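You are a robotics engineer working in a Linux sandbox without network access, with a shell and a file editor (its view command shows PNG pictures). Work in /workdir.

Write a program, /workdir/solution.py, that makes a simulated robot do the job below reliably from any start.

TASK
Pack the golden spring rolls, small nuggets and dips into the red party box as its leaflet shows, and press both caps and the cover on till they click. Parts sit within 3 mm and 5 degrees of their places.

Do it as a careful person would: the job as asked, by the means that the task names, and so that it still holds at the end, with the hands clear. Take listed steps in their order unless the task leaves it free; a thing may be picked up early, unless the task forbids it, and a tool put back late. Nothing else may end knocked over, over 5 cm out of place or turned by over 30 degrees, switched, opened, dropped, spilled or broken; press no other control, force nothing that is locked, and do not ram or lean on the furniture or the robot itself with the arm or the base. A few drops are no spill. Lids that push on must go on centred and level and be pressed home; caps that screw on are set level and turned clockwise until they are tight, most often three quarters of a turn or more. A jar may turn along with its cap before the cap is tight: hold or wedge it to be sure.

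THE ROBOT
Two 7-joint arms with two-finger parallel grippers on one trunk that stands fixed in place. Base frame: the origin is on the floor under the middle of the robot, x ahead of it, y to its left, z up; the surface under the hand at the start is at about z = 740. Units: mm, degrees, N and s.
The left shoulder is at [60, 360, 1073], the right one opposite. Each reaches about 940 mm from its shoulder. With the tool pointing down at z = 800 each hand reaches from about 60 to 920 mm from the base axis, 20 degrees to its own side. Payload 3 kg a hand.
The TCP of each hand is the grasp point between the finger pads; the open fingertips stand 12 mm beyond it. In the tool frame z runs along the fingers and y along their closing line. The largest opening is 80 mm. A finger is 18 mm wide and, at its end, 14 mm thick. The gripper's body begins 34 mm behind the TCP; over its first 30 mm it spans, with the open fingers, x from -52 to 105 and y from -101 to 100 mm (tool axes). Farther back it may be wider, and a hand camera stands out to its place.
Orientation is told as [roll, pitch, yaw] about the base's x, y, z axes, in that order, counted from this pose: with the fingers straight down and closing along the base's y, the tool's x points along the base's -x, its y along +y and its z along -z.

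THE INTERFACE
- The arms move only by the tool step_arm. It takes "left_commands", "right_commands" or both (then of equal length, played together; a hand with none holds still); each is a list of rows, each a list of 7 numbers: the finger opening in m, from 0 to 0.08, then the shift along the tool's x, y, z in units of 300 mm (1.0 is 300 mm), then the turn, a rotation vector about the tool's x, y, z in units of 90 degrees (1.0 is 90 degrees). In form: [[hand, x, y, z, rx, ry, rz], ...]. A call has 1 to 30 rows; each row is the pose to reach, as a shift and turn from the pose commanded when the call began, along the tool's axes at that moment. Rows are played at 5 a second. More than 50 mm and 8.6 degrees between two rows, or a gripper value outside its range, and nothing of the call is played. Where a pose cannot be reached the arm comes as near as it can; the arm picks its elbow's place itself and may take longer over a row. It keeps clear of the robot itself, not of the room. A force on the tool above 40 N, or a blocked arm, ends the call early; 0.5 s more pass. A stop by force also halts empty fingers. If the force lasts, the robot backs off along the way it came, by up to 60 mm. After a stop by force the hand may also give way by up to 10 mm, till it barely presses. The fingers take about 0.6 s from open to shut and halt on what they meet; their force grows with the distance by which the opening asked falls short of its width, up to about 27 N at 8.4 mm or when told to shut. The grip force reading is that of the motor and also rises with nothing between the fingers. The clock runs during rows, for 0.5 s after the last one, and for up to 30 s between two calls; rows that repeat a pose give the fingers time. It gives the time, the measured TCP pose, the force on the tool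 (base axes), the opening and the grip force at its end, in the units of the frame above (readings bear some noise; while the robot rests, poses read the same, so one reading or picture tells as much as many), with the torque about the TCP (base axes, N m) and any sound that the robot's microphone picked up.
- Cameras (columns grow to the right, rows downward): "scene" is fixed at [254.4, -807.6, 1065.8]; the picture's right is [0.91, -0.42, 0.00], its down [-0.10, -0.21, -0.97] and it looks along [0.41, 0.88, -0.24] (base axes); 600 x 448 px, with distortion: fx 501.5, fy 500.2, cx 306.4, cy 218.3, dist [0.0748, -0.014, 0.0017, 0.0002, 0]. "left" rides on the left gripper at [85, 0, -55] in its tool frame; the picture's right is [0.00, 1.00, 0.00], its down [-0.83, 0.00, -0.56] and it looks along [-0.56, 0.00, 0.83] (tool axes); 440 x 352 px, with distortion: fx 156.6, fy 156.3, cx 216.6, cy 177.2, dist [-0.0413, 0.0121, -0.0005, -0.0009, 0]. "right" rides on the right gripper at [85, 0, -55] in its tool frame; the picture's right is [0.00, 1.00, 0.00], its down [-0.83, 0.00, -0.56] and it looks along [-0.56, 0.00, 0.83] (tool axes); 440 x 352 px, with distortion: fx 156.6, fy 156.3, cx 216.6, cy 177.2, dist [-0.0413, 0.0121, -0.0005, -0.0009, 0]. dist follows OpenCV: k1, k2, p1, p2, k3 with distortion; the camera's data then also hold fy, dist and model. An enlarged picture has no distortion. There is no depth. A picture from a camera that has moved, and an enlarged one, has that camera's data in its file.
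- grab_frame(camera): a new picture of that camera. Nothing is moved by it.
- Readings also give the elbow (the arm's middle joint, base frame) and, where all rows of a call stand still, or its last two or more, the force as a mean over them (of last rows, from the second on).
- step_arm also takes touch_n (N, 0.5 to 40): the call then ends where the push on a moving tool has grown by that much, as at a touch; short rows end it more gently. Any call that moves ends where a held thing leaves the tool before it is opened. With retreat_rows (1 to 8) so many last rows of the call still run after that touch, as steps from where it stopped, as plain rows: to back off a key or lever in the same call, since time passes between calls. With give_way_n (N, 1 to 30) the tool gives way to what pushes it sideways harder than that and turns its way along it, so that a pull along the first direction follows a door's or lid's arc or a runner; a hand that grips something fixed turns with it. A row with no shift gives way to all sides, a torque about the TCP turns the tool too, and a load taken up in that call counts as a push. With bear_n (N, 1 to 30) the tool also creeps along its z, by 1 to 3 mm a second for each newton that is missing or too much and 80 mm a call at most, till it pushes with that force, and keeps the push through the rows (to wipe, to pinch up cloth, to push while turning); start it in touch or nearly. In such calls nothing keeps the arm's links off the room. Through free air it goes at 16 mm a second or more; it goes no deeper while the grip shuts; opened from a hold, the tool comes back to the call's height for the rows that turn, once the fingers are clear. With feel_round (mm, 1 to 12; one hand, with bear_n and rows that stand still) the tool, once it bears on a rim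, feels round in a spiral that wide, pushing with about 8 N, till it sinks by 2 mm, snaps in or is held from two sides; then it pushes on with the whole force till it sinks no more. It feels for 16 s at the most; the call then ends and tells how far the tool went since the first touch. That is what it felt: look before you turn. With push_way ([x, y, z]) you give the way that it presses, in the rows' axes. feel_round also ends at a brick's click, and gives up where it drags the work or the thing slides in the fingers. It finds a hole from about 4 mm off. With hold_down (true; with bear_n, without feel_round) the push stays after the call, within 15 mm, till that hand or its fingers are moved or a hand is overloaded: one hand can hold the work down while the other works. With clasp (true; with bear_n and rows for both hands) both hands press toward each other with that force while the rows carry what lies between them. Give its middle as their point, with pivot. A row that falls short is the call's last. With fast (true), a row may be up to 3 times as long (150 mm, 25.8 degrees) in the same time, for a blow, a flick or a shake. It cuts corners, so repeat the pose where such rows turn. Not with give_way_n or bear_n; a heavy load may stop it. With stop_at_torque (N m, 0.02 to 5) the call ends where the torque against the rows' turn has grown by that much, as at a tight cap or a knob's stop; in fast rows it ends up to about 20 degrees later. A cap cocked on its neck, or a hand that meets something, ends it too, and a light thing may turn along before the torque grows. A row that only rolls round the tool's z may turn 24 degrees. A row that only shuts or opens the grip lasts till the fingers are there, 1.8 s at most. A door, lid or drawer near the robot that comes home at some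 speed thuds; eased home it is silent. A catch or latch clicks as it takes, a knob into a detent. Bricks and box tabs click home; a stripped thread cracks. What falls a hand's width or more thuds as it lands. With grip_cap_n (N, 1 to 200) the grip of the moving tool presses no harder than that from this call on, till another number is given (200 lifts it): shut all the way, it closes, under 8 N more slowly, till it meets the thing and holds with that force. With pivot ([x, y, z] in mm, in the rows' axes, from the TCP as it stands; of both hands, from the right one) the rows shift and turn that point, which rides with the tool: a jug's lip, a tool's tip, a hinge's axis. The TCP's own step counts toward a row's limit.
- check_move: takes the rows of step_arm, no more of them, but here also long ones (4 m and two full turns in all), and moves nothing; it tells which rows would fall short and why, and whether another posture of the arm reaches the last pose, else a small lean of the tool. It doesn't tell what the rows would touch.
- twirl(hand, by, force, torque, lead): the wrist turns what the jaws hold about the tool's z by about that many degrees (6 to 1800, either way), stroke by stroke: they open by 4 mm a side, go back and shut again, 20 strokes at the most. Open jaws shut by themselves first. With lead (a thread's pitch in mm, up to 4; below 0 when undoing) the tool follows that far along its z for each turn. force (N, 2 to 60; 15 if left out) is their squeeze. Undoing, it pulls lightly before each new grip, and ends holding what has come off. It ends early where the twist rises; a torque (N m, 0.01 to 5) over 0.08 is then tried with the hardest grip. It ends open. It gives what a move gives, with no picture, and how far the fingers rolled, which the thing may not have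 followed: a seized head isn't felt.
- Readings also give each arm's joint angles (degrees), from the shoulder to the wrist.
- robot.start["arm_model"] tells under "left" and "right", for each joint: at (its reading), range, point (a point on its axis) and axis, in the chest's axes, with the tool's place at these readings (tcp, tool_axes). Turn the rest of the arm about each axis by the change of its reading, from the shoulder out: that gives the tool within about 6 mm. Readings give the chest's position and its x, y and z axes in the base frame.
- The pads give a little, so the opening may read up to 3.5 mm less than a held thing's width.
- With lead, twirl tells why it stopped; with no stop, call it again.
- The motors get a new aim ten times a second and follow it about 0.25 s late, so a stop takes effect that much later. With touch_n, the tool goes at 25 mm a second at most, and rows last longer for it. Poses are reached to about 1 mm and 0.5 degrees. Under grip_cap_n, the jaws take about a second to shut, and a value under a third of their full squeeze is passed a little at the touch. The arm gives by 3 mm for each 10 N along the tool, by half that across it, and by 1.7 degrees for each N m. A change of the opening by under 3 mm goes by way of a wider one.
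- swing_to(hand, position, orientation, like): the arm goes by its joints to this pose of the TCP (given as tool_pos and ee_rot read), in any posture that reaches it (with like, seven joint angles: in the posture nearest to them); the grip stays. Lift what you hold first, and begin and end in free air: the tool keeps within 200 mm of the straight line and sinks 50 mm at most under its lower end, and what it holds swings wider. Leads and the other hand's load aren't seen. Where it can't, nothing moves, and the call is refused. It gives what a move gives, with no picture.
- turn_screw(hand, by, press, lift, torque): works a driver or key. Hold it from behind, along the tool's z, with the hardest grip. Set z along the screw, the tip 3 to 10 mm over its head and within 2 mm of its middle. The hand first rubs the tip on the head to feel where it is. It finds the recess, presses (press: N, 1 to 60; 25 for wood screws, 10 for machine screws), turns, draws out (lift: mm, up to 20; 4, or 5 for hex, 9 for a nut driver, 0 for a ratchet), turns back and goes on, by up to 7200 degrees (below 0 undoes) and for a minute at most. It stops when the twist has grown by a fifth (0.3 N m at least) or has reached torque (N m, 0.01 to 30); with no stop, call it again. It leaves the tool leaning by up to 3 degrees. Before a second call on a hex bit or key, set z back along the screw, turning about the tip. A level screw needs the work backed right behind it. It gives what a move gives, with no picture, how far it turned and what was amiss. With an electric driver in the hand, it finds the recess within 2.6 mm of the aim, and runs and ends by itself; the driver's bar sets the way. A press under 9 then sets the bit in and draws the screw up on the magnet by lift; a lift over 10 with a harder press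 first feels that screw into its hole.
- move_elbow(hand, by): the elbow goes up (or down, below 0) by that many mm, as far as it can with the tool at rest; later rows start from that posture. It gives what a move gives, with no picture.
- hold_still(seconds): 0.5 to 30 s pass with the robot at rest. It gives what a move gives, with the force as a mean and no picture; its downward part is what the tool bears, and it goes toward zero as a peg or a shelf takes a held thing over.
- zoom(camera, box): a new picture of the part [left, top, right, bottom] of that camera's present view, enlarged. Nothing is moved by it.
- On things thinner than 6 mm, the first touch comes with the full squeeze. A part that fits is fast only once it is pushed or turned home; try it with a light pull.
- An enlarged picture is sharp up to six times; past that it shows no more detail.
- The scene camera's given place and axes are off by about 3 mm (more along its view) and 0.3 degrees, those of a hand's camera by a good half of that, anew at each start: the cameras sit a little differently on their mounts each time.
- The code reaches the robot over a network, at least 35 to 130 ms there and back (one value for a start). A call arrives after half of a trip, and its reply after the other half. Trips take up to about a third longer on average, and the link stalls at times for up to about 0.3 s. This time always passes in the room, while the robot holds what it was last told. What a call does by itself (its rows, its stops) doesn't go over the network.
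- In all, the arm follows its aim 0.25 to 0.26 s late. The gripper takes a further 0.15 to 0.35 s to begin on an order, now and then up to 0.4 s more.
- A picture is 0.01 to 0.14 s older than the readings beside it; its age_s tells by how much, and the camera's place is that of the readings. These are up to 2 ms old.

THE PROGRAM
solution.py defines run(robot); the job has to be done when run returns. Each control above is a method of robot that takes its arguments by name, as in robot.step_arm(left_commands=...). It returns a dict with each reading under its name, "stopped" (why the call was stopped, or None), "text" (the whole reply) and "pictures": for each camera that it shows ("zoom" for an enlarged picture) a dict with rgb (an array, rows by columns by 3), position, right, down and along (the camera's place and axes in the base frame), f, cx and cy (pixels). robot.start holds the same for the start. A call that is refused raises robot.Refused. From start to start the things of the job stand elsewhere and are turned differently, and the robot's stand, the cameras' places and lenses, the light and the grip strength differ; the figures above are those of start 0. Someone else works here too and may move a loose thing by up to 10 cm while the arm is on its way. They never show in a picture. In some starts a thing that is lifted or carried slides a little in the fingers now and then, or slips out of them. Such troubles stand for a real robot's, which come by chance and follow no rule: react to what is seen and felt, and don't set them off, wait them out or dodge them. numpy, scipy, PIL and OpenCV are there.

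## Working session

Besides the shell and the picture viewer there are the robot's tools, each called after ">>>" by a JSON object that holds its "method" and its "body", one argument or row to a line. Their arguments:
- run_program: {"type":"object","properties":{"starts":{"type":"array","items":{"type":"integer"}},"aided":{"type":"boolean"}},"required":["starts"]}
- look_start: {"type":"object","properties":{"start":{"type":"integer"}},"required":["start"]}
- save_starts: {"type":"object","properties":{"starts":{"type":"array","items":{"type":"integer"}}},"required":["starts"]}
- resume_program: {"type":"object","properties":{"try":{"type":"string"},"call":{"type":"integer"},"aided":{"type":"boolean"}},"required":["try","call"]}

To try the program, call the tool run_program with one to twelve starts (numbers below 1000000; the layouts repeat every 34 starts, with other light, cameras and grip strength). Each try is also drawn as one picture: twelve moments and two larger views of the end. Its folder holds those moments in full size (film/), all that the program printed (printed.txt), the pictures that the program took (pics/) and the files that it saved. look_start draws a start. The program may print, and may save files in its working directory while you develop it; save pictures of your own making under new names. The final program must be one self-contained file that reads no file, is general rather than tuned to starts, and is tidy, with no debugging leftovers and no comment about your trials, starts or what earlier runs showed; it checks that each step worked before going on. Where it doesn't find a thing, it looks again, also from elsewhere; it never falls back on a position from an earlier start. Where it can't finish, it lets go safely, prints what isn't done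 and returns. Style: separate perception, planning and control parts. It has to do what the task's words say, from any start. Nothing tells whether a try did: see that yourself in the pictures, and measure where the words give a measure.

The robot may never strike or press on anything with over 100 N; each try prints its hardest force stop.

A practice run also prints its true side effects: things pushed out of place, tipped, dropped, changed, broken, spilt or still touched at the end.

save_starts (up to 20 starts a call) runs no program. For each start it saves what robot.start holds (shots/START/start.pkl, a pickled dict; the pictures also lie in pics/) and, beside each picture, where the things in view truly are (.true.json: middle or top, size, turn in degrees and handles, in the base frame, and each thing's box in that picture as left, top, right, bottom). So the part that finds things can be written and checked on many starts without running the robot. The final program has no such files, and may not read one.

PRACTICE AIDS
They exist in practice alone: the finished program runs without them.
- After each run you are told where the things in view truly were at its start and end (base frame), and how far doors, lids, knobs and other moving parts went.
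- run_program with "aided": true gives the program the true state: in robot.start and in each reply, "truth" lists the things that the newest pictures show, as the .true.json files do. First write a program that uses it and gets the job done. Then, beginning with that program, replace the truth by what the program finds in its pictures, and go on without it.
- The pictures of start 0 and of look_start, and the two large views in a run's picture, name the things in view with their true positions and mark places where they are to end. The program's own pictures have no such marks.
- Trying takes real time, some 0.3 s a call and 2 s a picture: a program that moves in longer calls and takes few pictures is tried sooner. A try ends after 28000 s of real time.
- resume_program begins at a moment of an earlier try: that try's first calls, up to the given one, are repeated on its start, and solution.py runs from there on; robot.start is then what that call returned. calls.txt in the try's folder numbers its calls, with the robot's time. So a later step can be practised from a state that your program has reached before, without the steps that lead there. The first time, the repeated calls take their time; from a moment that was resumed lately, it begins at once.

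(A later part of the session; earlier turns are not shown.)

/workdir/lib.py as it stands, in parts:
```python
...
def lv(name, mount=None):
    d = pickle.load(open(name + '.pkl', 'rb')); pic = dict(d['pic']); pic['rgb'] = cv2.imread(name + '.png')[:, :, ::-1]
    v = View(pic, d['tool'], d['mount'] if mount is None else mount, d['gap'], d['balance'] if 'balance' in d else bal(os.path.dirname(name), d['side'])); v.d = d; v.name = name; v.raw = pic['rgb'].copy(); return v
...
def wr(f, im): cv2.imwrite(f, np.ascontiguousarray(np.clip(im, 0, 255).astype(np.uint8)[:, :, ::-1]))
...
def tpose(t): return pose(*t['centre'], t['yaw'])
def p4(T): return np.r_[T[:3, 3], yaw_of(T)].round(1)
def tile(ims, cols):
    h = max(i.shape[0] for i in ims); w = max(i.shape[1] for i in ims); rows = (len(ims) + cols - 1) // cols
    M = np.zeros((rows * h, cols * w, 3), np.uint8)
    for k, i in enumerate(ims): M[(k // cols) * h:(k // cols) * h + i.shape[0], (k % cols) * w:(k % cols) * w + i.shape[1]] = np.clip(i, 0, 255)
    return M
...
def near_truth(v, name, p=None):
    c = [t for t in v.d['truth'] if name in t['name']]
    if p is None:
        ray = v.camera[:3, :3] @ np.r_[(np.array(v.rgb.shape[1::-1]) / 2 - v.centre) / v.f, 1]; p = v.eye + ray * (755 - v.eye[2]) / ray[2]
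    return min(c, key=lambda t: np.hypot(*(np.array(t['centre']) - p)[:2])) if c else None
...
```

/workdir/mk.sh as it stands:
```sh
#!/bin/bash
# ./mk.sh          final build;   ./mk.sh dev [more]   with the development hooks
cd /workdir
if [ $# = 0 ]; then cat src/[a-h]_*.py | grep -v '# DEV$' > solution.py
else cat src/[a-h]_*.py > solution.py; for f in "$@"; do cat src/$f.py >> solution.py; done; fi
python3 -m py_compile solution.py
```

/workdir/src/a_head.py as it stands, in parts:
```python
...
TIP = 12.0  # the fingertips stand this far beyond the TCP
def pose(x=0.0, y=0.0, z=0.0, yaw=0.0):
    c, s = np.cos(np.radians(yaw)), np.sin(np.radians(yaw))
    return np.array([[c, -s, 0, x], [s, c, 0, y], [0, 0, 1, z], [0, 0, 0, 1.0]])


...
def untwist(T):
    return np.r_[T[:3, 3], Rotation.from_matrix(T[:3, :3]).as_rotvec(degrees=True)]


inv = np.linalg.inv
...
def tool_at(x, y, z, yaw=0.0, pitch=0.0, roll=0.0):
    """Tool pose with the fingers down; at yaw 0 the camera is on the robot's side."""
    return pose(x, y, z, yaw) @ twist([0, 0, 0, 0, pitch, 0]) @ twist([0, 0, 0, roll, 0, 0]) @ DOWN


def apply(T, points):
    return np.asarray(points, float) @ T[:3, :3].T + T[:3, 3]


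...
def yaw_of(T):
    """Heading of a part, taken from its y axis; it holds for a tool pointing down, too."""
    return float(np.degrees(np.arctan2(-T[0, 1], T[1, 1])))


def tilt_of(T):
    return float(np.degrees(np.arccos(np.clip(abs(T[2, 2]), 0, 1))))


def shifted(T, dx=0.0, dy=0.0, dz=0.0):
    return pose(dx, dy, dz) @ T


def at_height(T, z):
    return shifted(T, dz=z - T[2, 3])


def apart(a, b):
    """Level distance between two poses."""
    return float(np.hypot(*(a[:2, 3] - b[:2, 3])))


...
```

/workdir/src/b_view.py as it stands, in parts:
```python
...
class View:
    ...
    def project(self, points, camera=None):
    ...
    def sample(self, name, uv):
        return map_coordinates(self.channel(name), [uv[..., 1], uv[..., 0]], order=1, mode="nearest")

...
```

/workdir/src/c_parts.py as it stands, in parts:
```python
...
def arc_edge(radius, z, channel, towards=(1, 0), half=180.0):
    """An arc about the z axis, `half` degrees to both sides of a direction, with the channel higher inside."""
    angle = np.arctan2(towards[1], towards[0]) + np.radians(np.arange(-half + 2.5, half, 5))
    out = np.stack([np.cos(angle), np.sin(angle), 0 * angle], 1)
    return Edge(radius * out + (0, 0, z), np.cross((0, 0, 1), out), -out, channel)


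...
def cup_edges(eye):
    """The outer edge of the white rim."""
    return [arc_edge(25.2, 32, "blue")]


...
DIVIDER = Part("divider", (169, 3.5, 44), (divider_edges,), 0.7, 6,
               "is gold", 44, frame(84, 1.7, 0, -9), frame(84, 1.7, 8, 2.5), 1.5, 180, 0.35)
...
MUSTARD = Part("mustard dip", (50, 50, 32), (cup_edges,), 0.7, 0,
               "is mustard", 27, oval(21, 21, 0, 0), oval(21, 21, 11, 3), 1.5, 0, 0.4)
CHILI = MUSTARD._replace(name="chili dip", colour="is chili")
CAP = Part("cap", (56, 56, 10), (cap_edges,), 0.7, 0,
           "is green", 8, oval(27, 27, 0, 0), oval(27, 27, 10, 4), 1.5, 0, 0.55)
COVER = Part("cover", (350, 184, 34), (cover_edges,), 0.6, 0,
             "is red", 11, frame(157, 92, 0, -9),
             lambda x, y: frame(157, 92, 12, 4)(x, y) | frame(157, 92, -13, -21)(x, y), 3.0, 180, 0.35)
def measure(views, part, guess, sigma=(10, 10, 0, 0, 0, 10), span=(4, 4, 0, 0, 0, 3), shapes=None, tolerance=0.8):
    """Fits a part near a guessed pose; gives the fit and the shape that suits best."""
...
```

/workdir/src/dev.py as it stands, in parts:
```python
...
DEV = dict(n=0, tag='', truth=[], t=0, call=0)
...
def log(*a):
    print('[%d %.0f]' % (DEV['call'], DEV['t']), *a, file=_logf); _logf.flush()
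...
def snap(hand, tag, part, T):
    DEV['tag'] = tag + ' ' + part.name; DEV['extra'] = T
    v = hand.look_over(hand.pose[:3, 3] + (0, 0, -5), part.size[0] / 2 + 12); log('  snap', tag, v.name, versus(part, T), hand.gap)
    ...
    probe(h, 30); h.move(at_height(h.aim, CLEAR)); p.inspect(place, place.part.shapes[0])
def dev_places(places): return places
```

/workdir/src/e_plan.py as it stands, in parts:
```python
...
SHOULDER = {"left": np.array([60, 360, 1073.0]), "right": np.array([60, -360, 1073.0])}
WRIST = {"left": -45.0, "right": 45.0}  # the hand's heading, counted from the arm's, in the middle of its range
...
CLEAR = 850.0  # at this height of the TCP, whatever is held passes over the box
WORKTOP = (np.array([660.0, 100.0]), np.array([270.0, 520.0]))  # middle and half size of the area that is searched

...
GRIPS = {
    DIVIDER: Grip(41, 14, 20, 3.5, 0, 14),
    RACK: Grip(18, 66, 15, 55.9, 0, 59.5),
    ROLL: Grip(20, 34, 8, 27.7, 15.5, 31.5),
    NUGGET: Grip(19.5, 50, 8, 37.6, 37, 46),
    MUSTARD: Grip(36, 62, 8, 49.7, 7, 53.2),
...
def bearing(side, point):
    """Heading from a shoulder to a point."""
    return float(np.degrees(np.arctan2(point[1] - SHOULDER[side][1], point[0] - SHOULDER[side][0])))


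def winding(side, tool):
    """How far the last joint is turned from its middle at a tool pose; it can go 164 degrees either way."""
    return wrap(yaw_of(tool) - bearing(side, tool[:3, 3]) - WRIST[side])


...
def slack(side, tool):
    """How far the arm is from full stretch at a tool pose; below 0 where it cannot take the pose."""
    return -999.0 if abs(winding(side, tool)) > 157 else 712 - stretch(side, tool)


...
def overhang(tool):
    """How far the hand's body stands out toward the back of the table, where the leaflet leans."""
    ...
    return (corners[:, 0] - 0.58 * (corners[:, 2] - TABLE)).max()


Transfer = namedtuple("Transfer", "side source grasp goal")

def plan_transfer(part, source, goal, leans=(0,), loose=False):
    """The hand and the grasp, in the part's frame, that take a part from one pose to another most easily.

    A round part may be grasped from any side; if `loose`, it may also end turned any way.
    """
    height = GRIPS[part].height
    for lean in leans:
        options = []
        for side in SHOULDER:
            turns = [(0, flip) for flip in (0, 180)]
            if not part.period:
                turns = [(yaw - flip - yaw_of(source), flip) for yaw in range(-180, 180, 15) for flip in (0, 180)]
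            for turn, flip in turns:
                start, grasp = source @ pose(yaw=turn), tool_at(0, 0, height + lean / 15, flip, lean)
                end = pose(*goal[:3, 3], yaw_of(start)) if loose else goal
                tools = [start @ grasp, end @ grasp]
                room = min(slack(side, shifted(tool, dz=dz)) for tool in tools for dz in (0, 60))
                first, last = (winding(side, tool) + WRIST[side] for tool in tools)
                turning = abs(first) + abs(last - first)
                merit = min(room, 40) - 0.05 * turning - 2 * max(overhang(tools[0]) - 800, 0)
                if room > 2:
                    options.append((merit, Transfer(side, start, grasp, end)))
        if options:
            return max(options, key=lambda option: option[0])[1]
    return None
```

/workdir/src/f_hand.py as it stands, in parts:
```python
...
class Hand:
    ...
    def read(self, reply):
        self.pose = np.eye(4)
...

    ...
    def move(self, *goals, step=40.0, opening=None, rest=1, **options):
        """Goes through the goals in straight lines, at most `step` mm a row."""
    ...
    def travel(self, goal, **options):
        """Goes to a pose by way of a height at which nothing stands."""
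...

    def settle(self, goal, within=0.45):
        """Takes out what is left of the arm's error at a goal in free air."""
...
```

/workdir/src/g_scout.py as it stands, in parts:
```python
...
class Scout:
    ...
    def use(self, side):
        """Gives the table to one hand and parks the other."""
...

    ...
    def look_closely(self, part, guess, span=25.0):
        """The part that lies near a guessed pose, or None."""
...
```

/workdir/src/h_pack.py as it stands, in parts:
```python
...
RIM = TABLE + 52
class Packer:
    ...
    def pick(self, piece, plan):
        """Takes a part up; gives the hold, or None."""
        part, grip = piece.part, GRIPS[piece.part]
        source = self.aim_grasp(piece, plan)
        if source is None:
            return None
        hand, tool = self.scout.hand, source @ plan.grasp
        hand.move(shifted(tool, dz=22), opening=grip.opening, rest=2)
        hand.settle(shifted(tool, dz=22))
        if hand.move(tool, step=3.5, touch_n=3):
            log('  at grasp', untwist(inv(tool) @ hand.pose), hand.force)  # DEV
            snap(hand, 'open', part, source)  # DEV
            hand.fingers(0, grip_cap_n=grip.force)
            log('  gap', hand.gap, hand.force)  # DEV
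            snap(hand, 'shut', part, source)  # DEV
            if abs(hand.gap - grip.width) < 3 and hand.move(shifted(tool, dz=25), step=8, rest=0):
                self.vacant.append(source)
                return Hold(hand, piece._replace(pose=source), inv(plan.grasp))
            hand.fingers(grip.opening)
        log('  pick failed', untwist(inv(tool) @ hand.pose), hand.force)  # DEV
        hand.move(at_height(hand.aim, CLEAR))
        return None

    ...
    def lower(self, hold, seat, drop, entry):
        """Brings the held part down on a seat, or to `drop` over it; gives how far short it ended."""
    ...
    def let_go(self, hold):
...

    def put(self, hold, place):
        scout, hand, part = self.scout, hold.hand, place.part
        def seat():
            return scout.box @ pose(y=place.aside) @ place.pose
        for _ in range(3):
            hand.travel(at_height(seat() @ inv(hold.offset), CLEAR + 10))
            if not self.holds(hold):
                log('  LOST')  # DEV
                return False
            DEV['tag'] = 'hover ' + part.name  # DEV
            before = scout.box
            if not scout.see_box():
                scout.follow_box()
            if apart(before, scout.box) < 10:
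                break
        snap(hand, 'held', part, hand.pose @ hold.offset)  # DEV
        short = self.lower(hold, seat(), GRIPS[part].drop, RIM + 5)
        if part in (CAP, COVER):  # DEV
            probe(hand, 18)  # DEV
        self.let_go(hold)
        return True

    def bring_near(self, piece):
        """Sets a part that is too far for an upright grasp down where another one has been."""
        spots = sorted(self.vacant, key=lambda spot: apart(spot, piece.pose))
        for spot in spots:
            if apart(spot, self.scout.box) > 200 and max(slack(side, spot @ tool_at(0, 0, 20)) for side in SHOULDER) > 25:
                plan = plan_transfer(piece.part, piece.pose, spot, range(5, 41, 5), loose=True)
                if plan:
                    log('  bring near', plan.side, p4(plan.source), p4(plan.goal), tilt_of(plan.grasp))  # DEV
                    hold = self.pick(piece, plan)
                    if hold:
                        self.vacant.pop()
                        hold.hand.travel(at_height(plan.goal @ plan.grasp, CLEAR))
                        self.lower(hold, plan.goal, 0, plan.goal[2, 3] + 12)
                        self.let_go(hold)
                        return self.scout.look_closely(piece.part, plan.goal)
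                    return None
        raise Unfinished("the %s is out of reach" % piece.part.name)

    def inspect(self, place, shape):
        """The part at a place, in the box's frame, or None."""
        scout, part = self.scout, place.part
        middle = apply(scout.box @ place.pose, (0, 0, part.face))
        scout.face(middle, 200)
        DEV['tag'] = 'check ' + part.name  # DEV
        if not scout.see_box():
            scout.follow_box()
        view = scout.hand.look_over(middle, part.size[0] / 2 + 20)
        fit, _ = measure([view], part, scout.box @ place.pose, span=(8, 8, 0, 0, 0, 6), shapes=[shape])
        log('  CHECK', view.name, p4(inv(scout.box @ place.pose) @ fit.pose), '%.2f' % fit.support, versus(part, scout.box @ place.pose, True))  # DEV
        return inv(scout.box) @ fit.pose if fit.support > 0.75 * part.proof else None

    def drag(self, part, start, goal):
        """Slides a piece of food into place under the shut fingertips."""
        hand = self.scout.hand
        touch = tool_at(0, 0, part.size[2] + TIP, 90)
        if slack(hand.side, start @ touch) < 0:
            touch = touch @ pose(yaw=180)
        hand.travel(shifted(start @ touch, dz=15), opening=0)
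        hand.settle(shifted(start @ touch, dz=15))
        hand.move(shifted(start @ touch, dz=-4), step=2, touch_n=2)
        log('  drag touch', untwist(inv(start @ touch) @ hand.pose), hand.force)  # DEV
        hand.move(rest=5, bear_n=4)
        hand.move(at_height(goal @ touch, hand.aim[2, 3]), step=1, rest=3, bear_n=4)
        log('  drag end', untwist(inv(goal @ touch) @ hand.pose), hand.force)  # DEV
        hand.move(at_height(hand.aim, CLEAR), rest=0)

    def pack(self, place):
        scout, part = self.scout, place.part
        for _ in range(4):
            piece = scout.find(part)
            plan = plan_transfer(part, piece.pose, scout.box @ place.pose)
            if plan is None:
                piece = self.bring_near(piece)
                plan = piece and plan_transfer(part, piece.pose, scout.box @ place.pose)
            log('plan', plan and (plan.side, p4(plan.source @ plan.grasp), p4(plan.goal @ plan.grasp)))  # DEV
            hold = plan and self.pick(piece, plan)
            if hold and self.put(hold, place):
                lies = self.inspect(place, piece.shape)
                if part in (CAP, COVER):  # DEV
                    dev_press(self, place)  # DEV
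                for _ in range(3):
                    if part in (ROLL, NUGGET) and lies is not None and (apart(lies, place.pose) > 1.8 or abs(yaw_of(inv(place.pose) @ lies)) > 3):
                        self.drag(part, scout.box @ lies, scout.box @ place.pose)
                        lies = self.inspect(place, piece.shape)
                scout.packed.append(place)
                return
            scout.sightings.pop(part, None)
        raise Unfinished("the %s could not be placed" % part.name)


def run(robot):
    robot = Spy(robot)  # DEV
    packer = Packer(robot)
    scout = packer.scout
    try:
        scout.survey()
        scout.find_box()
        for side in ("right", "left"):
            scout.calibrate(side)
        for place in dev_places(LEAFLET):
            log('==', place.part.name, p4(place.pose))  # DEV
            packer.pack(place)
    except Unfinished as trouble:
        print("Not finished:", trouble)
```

View /workdir/viz/a.png

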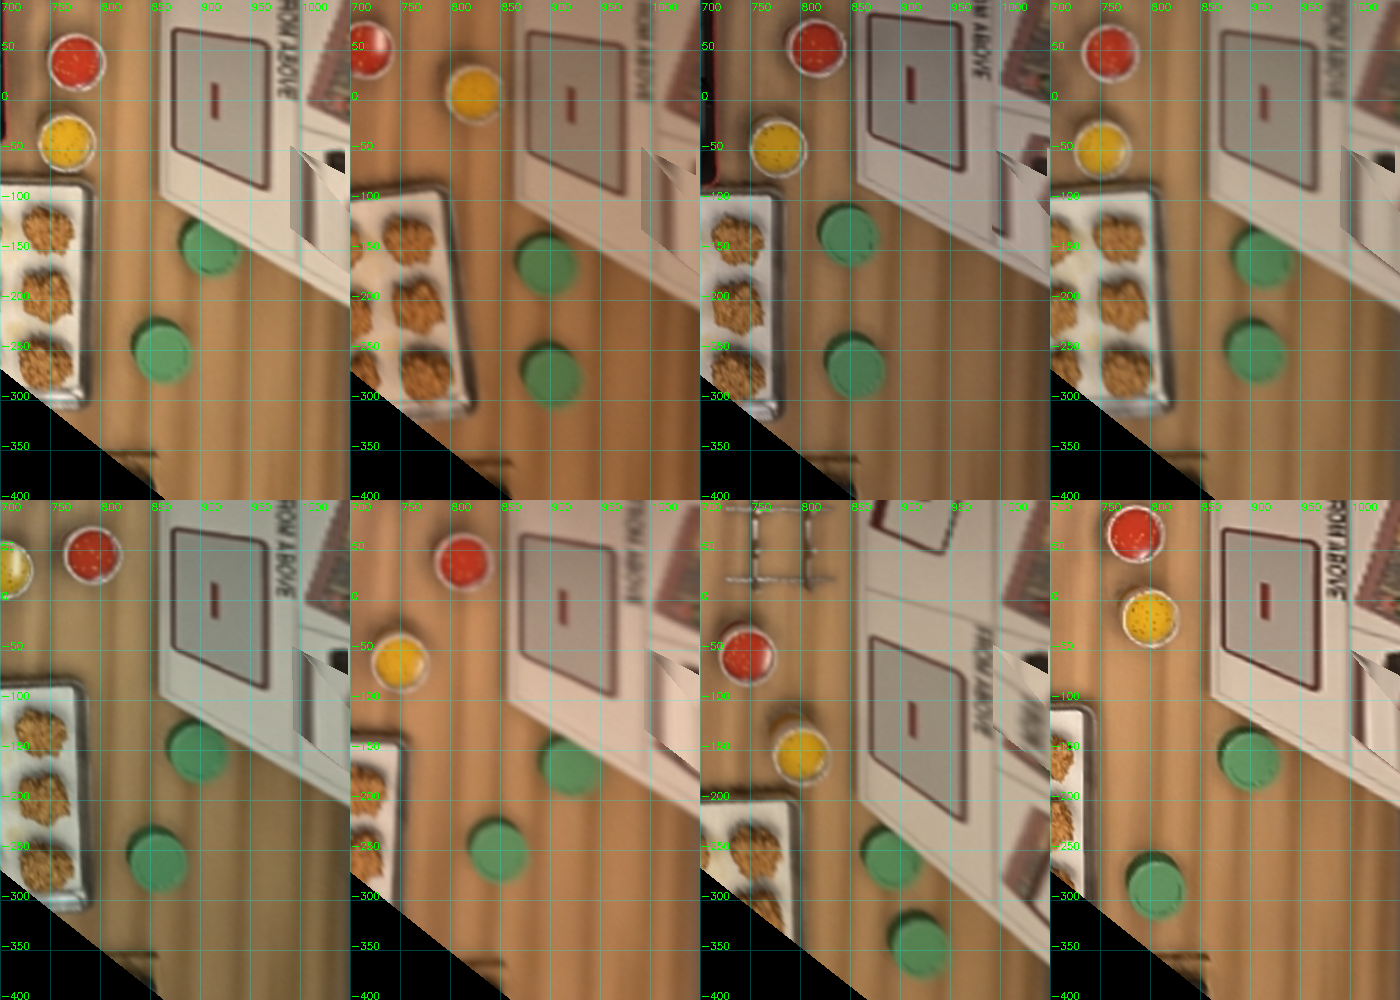

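```bash
cd /workdir && grep -h "dip v[0-9]\|CHECK.*1.00" runs/011*/log.txt | cut -c1-120; python3 - <<'EOF'
from lib import *
v=lv('runs/011_start36/v130')
print([(t['name'],t['size']) for t in v.d['truth']])
ims=[]
for r,n in ((36,126),(36,130),(36,141),(36,131),(35,149),(35,152)):
    v=lv('runs/011_start%d/v%03d'%(r,n)); ims.append(v.raw); print(v.d['tag'])
wr('viz/a.png',tile(ims,3))
EOF
```

```text
[473 746]   close mustard dip v132 0.96 [755.7 -29.5 740.   -0. ] 1.00 0 T[-0.7  0.5  0.  -0. ] t0
[501 780]   CHECK v139 [-0.5  0.4  0.  -0. ] 1.00 T[-0.7  0.2  0.   0. ] t0
[504 790]   close chili dip v140 0.89 [764.1  43.2 740.   -0. ] 1.00 0 T[-0.1  0.8  0.  -0. ] t0
[534 830]   CHECK v148 [ 2.3  0.4  0.  -0. ] 1.00 T[ 2.8  0.1  0.  -0. ] t0
[403 655]   close mustard dip v126 0.95 [804.4  16.9 740.   -0. ] 1.00 0 T[-0.4  0.1  0.   0. ] t0
[421 687]   close mustard dip v130 1.00 [ 748.4 -127.9  744.    -0. ] 0.99 0 T[ 0.6 -0.1  0.   0. ] t0
[453 738]   close mustard dip v141 0.99 [ 748.9 -119.7  740.    -0. ] 0.40 0 T[-4.9 -3.3  4.   0. ] t0
[469 768]   close mustard dip v148 0.99 [ 748.7 -120.   740.    -0. ] 0.35 0 T[-4.7 -3.   4.   0. ] t0
[482 823]   close mustard dip v150 0.99 [742.5 -34.9 740.   -0. ] 1.00 0 T[-0.5 -0.1  0.   0. ] t0
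[505 854]   CHECK v157 [-0.2 -0.2  0.   0. ] 1.00 T[-0.3 -0.5  0.   0. ] t0
[508 864]   close chili dip v158 0.93 [749.3  53.9 740.   -0. ] 1.00 0 T[ 0.7 -0.9  0.  -0. ] t0
[535 903]   CHECK v166 [-0.8  0.5  0.  -0. ] 1.00 T[-1.5  0.1  0.  -0. ] t0
[412 643]   close mustard dip v124 0.93 [741.9 -42.3 740.   -0. ] 1.00 0 T[ 0.1  0.3  0.  -0. ] t0
[441 679]   CHECK v131 [ 1.2 -0.3  0.  -0. ] 1.00 T[ 1.5 -0.6  0.   0. ] t0
[443 683]   close chili dip v132 0.90 [799.3  48.4 740.   -0. ] 1.00 0 T[ 0.7  0.6  0.  -0. ] t0
[455 708]   close chili dip v134 0.89 [799.6  49.1 740.   -0. ] 1.00 0 T[ 0.4 -0.1  0.  -0. ] t0
[466 724]   close chili dip v136 0.89 [799.5  48.9 740.   -0. ] 1.00 0 T[ 0.5  0.1  0.  -0. ] t0
[477 741]   close chili dip v138 0.90 [799.7  48.8 740.   -0. ] 1.00 0 T[ 0.3  0.2  0.  -0. ] t0
[('party box', [306.0, 176.0, 52.0]), ('gold divider', [4.0, 169.0, 44.0]), ('gold divider', [4.0, 169.0, 44.0]), ('roll rack', [109.0, 156.0, 18.0]), ('golden spring roll', [99.0, 29.0, 23.0]), ('golden spring roll', [99.0, 29.0, 23.0]), ('golden spring roll', [99.0, 29.0, 23.0]), ('golden spring roll', [99.0, 29.0, 23.0]), ('small nugget', [49.0, 38.0, 21.0]), ('small nugget', [49.0, 38.0, 21.0]), ('small nugget', [49.0, 38.0, 21.0]), ('small nugget', [49.0, 38.0, 21.0]), ('small nugget', [49.0, 38.0, 21.0]), ('small nugget', [49.0, 38.0, 21.0]), ('chili dip cup', [51.0, 51.0, 32.0]), ('mustard dip cup', [51.0, 51.0, 32.0])]
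close mustard dip
close mustard dip
close mustard dip
over mustard dip
close cap
shut cap
```

View /workdir/viz/a.png

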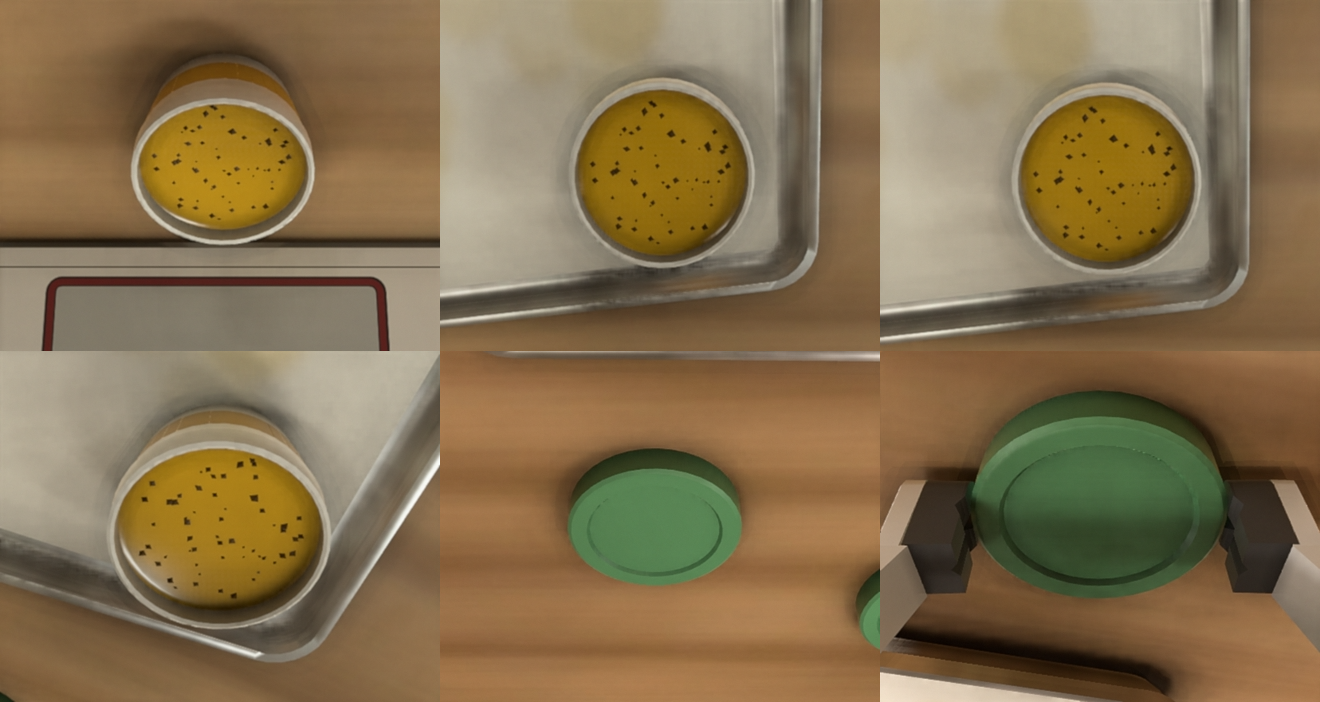

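```bash
cd /workdir && python3 - <<'EOF'
from lib import *
rs=np.arange(21,28,0.5); print(rs)
for r,n in ((36,126),(36,130),(36,141),(36,131),(35,140),(35,148),(41,157)):
    v=lv('runs/011_start%d/v%03d'%(r,n)); t=near_truth(v,'cup'); T=shifted(tpose(t),dz=-16)
    fit,_=measure([v],MUSTARD,T,span=None)
    print(n,p4(inv(T)@fit.pose),np.array([np.median(v.sample('blue',v.project(apply(fit.pose,arc_edge(q,32,'').points)))) for q in rs]).round())
EOF
```

```text
[21.  21.5 22.  22.5 23.  23.5 24.  24.5 25.  25.5 26.  26.5 27.  27.5]
126 [ 0.   0.4  0.  -0. ] [ 40.  41.  44.  61.  77. 118. 171. 182. 164. 112.  87.  85.  84.  83.]
130 [ 0.  -0.6  0.  -0. ] [ 27.  31.  36.  47.  65. 102. 145. 153. 149. 137. 126. 126. 128. 128.]
141 [ 0.3 -0.7  0.   0. ] [ 30.  33.  38.  46.  66. 112. 153. 158. 154. 140. 129. 128. 129. 130.]
131 [-0.3  0.1  0.  -0. ] [ 38.  42.  46.  51.  57. 103. 158. 165. 158. 130. 125. 123. 124. 127.]
140 [0.8 0.1 0.  0. ] [ 43.  43.  43.  48.  57. 114. 186. 184. 175. 111.  88.  86.  86.  86.]
148 [ 0.6  0.1  0.  -0. ] [ 55.  53.  50.  58.  95. 149. 229. 212. 191.  84.  65.  69.  70.  68.]
157 [-0.2 -0.1  0.  -0. ] [ 34.  37.  48.  63.  78. 131. 192. 181. 154.  47.  29.  34.  34.  38.]
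```

```bash
cd /workdir && python3 - <<'EOF'
p='src/c_parts.py'; s=open(p).read()
s=s.replace('''    """The outer edge of the white rim."""
    return [arc_edge(25.2, 32, "blue")]''','''    """Both edges of the white rim."""
    inner = arc_edge(23.5, 32, "blue")
    return [arc_edge(25.25, 32, "blue"), inner._replace(high=-inner.high)]''')
open(p,'w').write(s)
p='src/e_plan.py'; s=open(p).read()
i=s.index('def plan_transfer'); s=s[:i]+'''def plan_transfer(part, source, goal, lean=0.0):
    """The hand and the grasp, in the part's frame, that take a part from one pose to another most easily.

    A round part may be grasped from any side. A leaning grasp reaches farther; it keeps the part's heading.
    """
    turns = [(0, flip) for flip in (0, 180)]
    if not part.period:
        turns = [(yaw - flip - yaw_of(source), flip) for yaw in range(-180, 180, 10) for flip in (0, 180)]
    options = []
    for side in SHOULDER:
        for turn, flip in turns:
            start, grasp = source @ pose(yaw=turn), tool_at(0, 0, GRIPS[part].height + lean / 15, flip, lean)
            end = pose(*goal[:3, 3], yaw_of(start)) if lean else goal
            tools = [start @ grasp, end @ grasp]
            room = min(slack(side, shifted(tool, dz=dz)) for tool in tools for dz in (0, 60))
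            first, last = (winding(side, tool) + WRIST[side] for tool in tools)
            ease = min(room, 40) - 0.05 * (abs(first) + abs(last - first)) - 2 * max(overhang(tools[0]) - 800, 0)
            if room > 2:
                options.append((room if lean else ease, Transfer(side, start, grasp, end)))
    return max(options, key=lambda option: option[0])[1] if options else None


Stroke = namedtuple("Stroke", "side start goal")


def plan_draw(part, where):
    """A stroke of the leaning fingertips that draws a part from the back of the table toward a shoulder."""
    side = min(SHOULDER, key=lambda side: np.linalg.norm(where[:2, 3] - SHOULDER[side][:2]))
    facing = pose(*where[:3, 3], bearing(side, where[:3, 3]) + 180)
    start = facing @ tool_at(part.size[1] / 3, 0, part.size[2] + 15, 0, 40)
    return Stroke(side, start, shifted(start, *facing[:2, 0] * max(where[0, 3] - BACK + 10, 20)))
'''
s=s.replace('WORKTOP = (','BACK = 872.0  # beyond this, a hand that grasps would brush the leaflet\nWORKTOP = (')
open(p,'w').write(s)
p='src/h_pack.py'; s=open(p).read()
i=s.index('    def bring_near'); j=s.index('    def inspect')
s=s[:i]+'''    def bring_near(self, piece):
        """Sets a part that is too far for an upright grasp down where another one has been."""
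        scout, part = self.scout, piece.part
        centre = np.mean(self.vacant, 0)
        spot = min(self.vacant, key=lambda spot: apart(spot, centre))
        for _ in range(3):
            plan = plan_transfer(part, piece.pose, spot, 30)
            if plan and piece.pose[0, 3] < BACK:
                break
            stroke = plan_draw(part, piece.pose)
            log('  draw', stroke.side, p4(stroke.start), p4(stroke.goal), slack(stroke.side, stroke.start))  # DEV
            self.drag(stroke, 0)
            piece = scout.look_closely(part, shifted(piece.pose, *(stroke.goal - stroke.start)[:2, 3] / 2), 45)
            if piece is None:
                return None
        log('  bring near', plan.side, p4(plan.source), p4(plan.goal), tilt_of(plan.grasp))  # DEV
        hold = self.pick(piece, plan)
        if hold:
            self.vacant.pop()
            hold.hand.travel(at_height(plan.goal @ plan.grasp, CLEAR))
            self.lower(hold, plan.goal, 0, plan.goal[2, 3] + 12)
            self.let_go(hold)
            return scout.look_closely(part, plan.goal)

'''+s[j:]
i=s.index('    def drag'); j=s.index('    def pack')
s=s[:i]+'''    def drag(self, stroke, opening):
        """Sets the fingertips on a part and slides it along under them."""
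        hand, above = self.scout.use(stroke.side), shifted(stroke.start, dz=15)
        hand.travel(above, opening=opening)
        hand.settle(above)
        if not hand.move(shifted(stroke.start, dz=-5), step=2, touch_n=2):
            log('  drag touch', untwist(inv(stroke.start) @ hand.pose), hand.force)  # DEV
            bear = dict(bear_n=4, push_way=(-hand.aim[2, :3]).tolist())
            hand.move(rest=5, **bear)
            hand.move(at_height(stroke.goal, hand.aim[2, 3]), step=max(apart(stroke.start, stroke.goal) / 20, 1), rest=3, **bear)
            log('  drag end', untwist(inv(stroke.goal) @ hand.pose), hand.force)  # DEV
        hand.move(at_height(hand.aim, CLEAR), rest=0)

'''+s[j:]
s=s.replace("                self.vacant.append(source)\n","                if part is not DIVIDER:\n                    self.vacant.append(source)\n")
s=s.replace("                        self.drag(part, scout.box @ lies, scout.box @ place.pose)\n","                        touch = tool_at(0, 0, part.size[2] + TIP, 90)\n                        self.drag(Stroke(scout.hand.side, scout.box @ lies @ touch, scout.box @ place.pose @ touch), 0)\n")
s=s.replace("""        short = self.lower(hold, seat(), GRIPS[part].drop, RIM + 5)
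""","""        short = self.lower(hold, seat(), GRIPS[part].drop, RIM + 5)
        if part in (CAP, COVER): snap(hand, 'down', part, hand.pose @ hold.offset)  # DEV
""")
s=s.replace("""                if part in (CAP, COVER):  # DEV
                    dev_press""","""                if part in (MUSTARD, CHILI): DEV[part.name] = lies  # DEV
                if part in (CAP, COVER):  # DEV
                    dev_press""")
s=s.replace("""            log('==', place.part.name, p4(place.pose))  # DEV
""","""            log('==', place.part.name, p4(place.pose))  # DEV
            if place.part is CAP: place = place._replace(pose=pose(*DEV['mustard dip' if place.pose[1, 3] > 0 else 'chili dip'][:2, 3], 28, yaw_of(place.pose)))  # DEV
""")
open(p,'w').write(s)
p='src/dev.py'; s=open(p).read()
s=s.replace("def dev_places(places): return places","def dev_places(places): return places[:1] + places[-5:]")
open(p,'w').write(s)
EOF
./mk.sh dev && python3 - <<'EOF'
from lib import *
for p in ((900,-248),(906,-156),(916,-157),(919,-147),(929,-356),(930,-140)):
    s=plan_draw(CAP,pose(*p,740)); print(p,s.side,p4(s.start),p4(s.goal),slack(s.side,s.start),slack(s.side,shifted(s.start,dz=85)))
EOF
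```

```text
(900, -248) right [ 881.5 -250.5  765.  -172.4] [ 843.8 -255.5  765.  -172.4] 50.79492467694422 72.15771244359439
(906, -156) right [ 887.9 -160.4  765.  -166.4] [ 845.1 -170.7  765.  -166.4] 29.0789012493359 49.74081476263348
(916, -157) right [ 897.8 -161.3  765.  -166.7] [ 845.3 -173.8  765.  -166.7] 20.02194310332345 40.405157450605316
(919, -147) right [ 900.9 -151.5  765.  -166.1] [ 845.6 -165.2  765.  -166.1] 14.98653875597222 35.21808056965199
(929, -356) right [ 910.3 -356.1  765.  -179.7] [ 843.3 -356.4  765.  -179.7] 30.26012270604201 50.95895618711597
(930, -140) right [ 911.9 -144.6  765.  -165.8] [ 846.  -161.2  765.  -165.8] 3.1587436227844137 23.042869218355804
```

>>> {"method": "run_program", "body": {
  "starts": [35,48],
  "aided": true
}}

```text
start 35: the program ran to its end; ended at 632 s after 418 calls; force stops 0; side effects: none; picture: runs/012_start35/film.png
truly, at the start (base frame, mm): party box middle [608.0, 131.0, 766.0], turned -89.0 degrees; gold divider middle [618.0, 343.0, 768.0], turned -90.0 degrees; gold divider middle [618.0, 313.0, 768.0], turned -90.0 degrees; roll rack middle [775.0, 178.0, 749.0], turned -1.0 degrees; golden spring roll middle [577.0, -112.0, 755.0], turned 2.0 degrees; golden spring roll middle [580.0, -160.0, 755.0], turned -3.0 degrees; golden spring roll middle [576.0, -208.0, 755.0], turned 1.0 degrees; golden spring roll middle [578.0, -256.0, 755.0], turned -4.0 degrees; small nugget middle [675.0, -122.0, 754.0], turned 7.0 degrees; small nugget middle [674.0, -186.0, 754.0], turned -11.0 degrees; small nugget middle [673.0, -250.0, 754.0], turned 3.0 degrees; small nugget middle [743.0, -123.0, 754.0], turned -7.0 degrees; small nugget middle [742.0, -187.0,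 754.0], turned 11.0 degrees; small nugget middle [741.0, -251.0, 754.0], turned -4.0 degrees; chili dip cup middle [764.0, 44.0, 756.0], turned -89.0 degrees; mustard dip cup middle [755.0, -29.0, 756.0], turned -90.0 degrees
truly, at the end (base frame, mm): party box middle [614.0, 125.0, 766.0], turned -88.0 degrees; gold divider middle [618.0, 343.0, 768.0], turned -90.0 degrees; gold divider middle [616.0, 42.0, 766.0], turned -88.0 degrees; roll rack middle [775.0, 178.0, 749.0], turned -1.0 degrees; golden spring roll middle [577.0, -112.0, 755.0], turned 2.0 degrees; golden spring roll middle [580.0, -160.0, 755.0], turned -3.0 degrees; golden spring roll middle [576.0, -208.0, 755.0], turned 1.0 degrees; golden spring roll middle [578.0, -256.0, 755.0], turned -4.0 degrees; small nugget middle [675.0, -122.0, 754.0], turned 7.0 degrees; small nugget middle [674.0, -186.0, 754.0], turned -11.0 degrees; small nugget middle [673.0, -250.0, 754.0], turned 3.0 degrees; small nugget middle [743.0, -123.0, 754.0], turned -7.0 degrees; small nugget middle [742.0, -187.0, 754.0], turned 11.0 degrees; small nugget middle [741.0, -251.0, 754.0], turned -4.0 degrees; dip cup cap middle [659.0, 11.0, 775.0], turned -71.0 degrees; dip cup cap middle [575.0, 9.0, 775.0], turned 22.0 degrees

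start 48: the program ran to its end; ended at 577 s after 368 calls; force stops 0; side effects: none; picture: runs/012_start48/film.png
truly, at the start (base frame, mm): party box middle [568.0, 89.0, 766.0], turned -83.0 degrees; gold divider middle [631.0, 350.0, 768.0], turned -84.0 degrees; gold divider middle [634.0, 320.0, 768.0], turned -84.0 degrees; roll rack middle [779.0, 181.0, 749.0], turned 2.0 degrees; golden spring roll middle [545.0, -158.0, 755.0], turned 0.0 degrees; golden spring roll middle [545.0, -206.0, 755.0], turned -5.0 degrees; golden spring roll middle [540.0, -254.0, 755.0], turned -1.0 degrees; golden spring roll middle [541.0, -302.0, 755.0], turned -6.0 degrees; small nugget middle [642.0, -170.0, 754.0], turned 5.0 degrees; small nugget middle [639.0, -234.0, 754.0], turned -13.0 degrees; small nugget middle [637.0, -298.0, 754.0], turned 1.0 degrees; small nugget middle [710.0, -173.0, 754.0], turned -9.0 degrees; small nugget middle [707.0, -237.0, 754.0], turned 9.0 degrees; small nugget middle [704.0, -301.0, 754.0], turned -6.0 degrees; chili dip cup middle [800.0, 49.0, 756.0], turned -65.0 degrees; mustard dip cup middle [742.0, -42.0, 756.0], turned -65.0 degrees
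truly, at the end (base frame, mm): party box middle [570.0, 92.0, 766.0], turned -86.0 degrees; gold divider middle [576.0, 10.0, 766.0], turned -86.0 degrees; gold divider middle [634.0, 320.0, 768.0], turned -84.0 degrees; roll rack middle [779.0, 181.0, 749.0], turned 2.0 degrees; golden spring roll middle [545.0, -158.0, 755.0], turned 0.0 degrees; golden spring roll middle [545.0, -206.0, 755.0], turned -5.0 degrees; golden spring roll middle [540.0, -254.0, 755.0], turned -1.0 degrees; golden spring roll middle [541.0, -302.0, 755.0], turned -6.0 degrees; small nugget middle [642.0, -170.0, 754.0], turned 5.0 degrees; small nugget middle [639.0, -234.0, 754.0], turned -13.0 degrees; small nugget middle [637.0, -298.0, 754.0], turned 1.0 degrees; small nugget middle [710.0, -173.0, 754.0], turned -9.0 degrees; small nugget middle [707.0, -237.0, 754.0], turned 9.0 degrees; small nugget middle [704.0, -301.0, 754.0], turned -6.0 degrees; dip cup cap middle [539.0, -27.0, 775.0], turned -91.0 degrees; dip cup cap middle [621.0, -20.0, 775.0], turned -40.0 degrees
```

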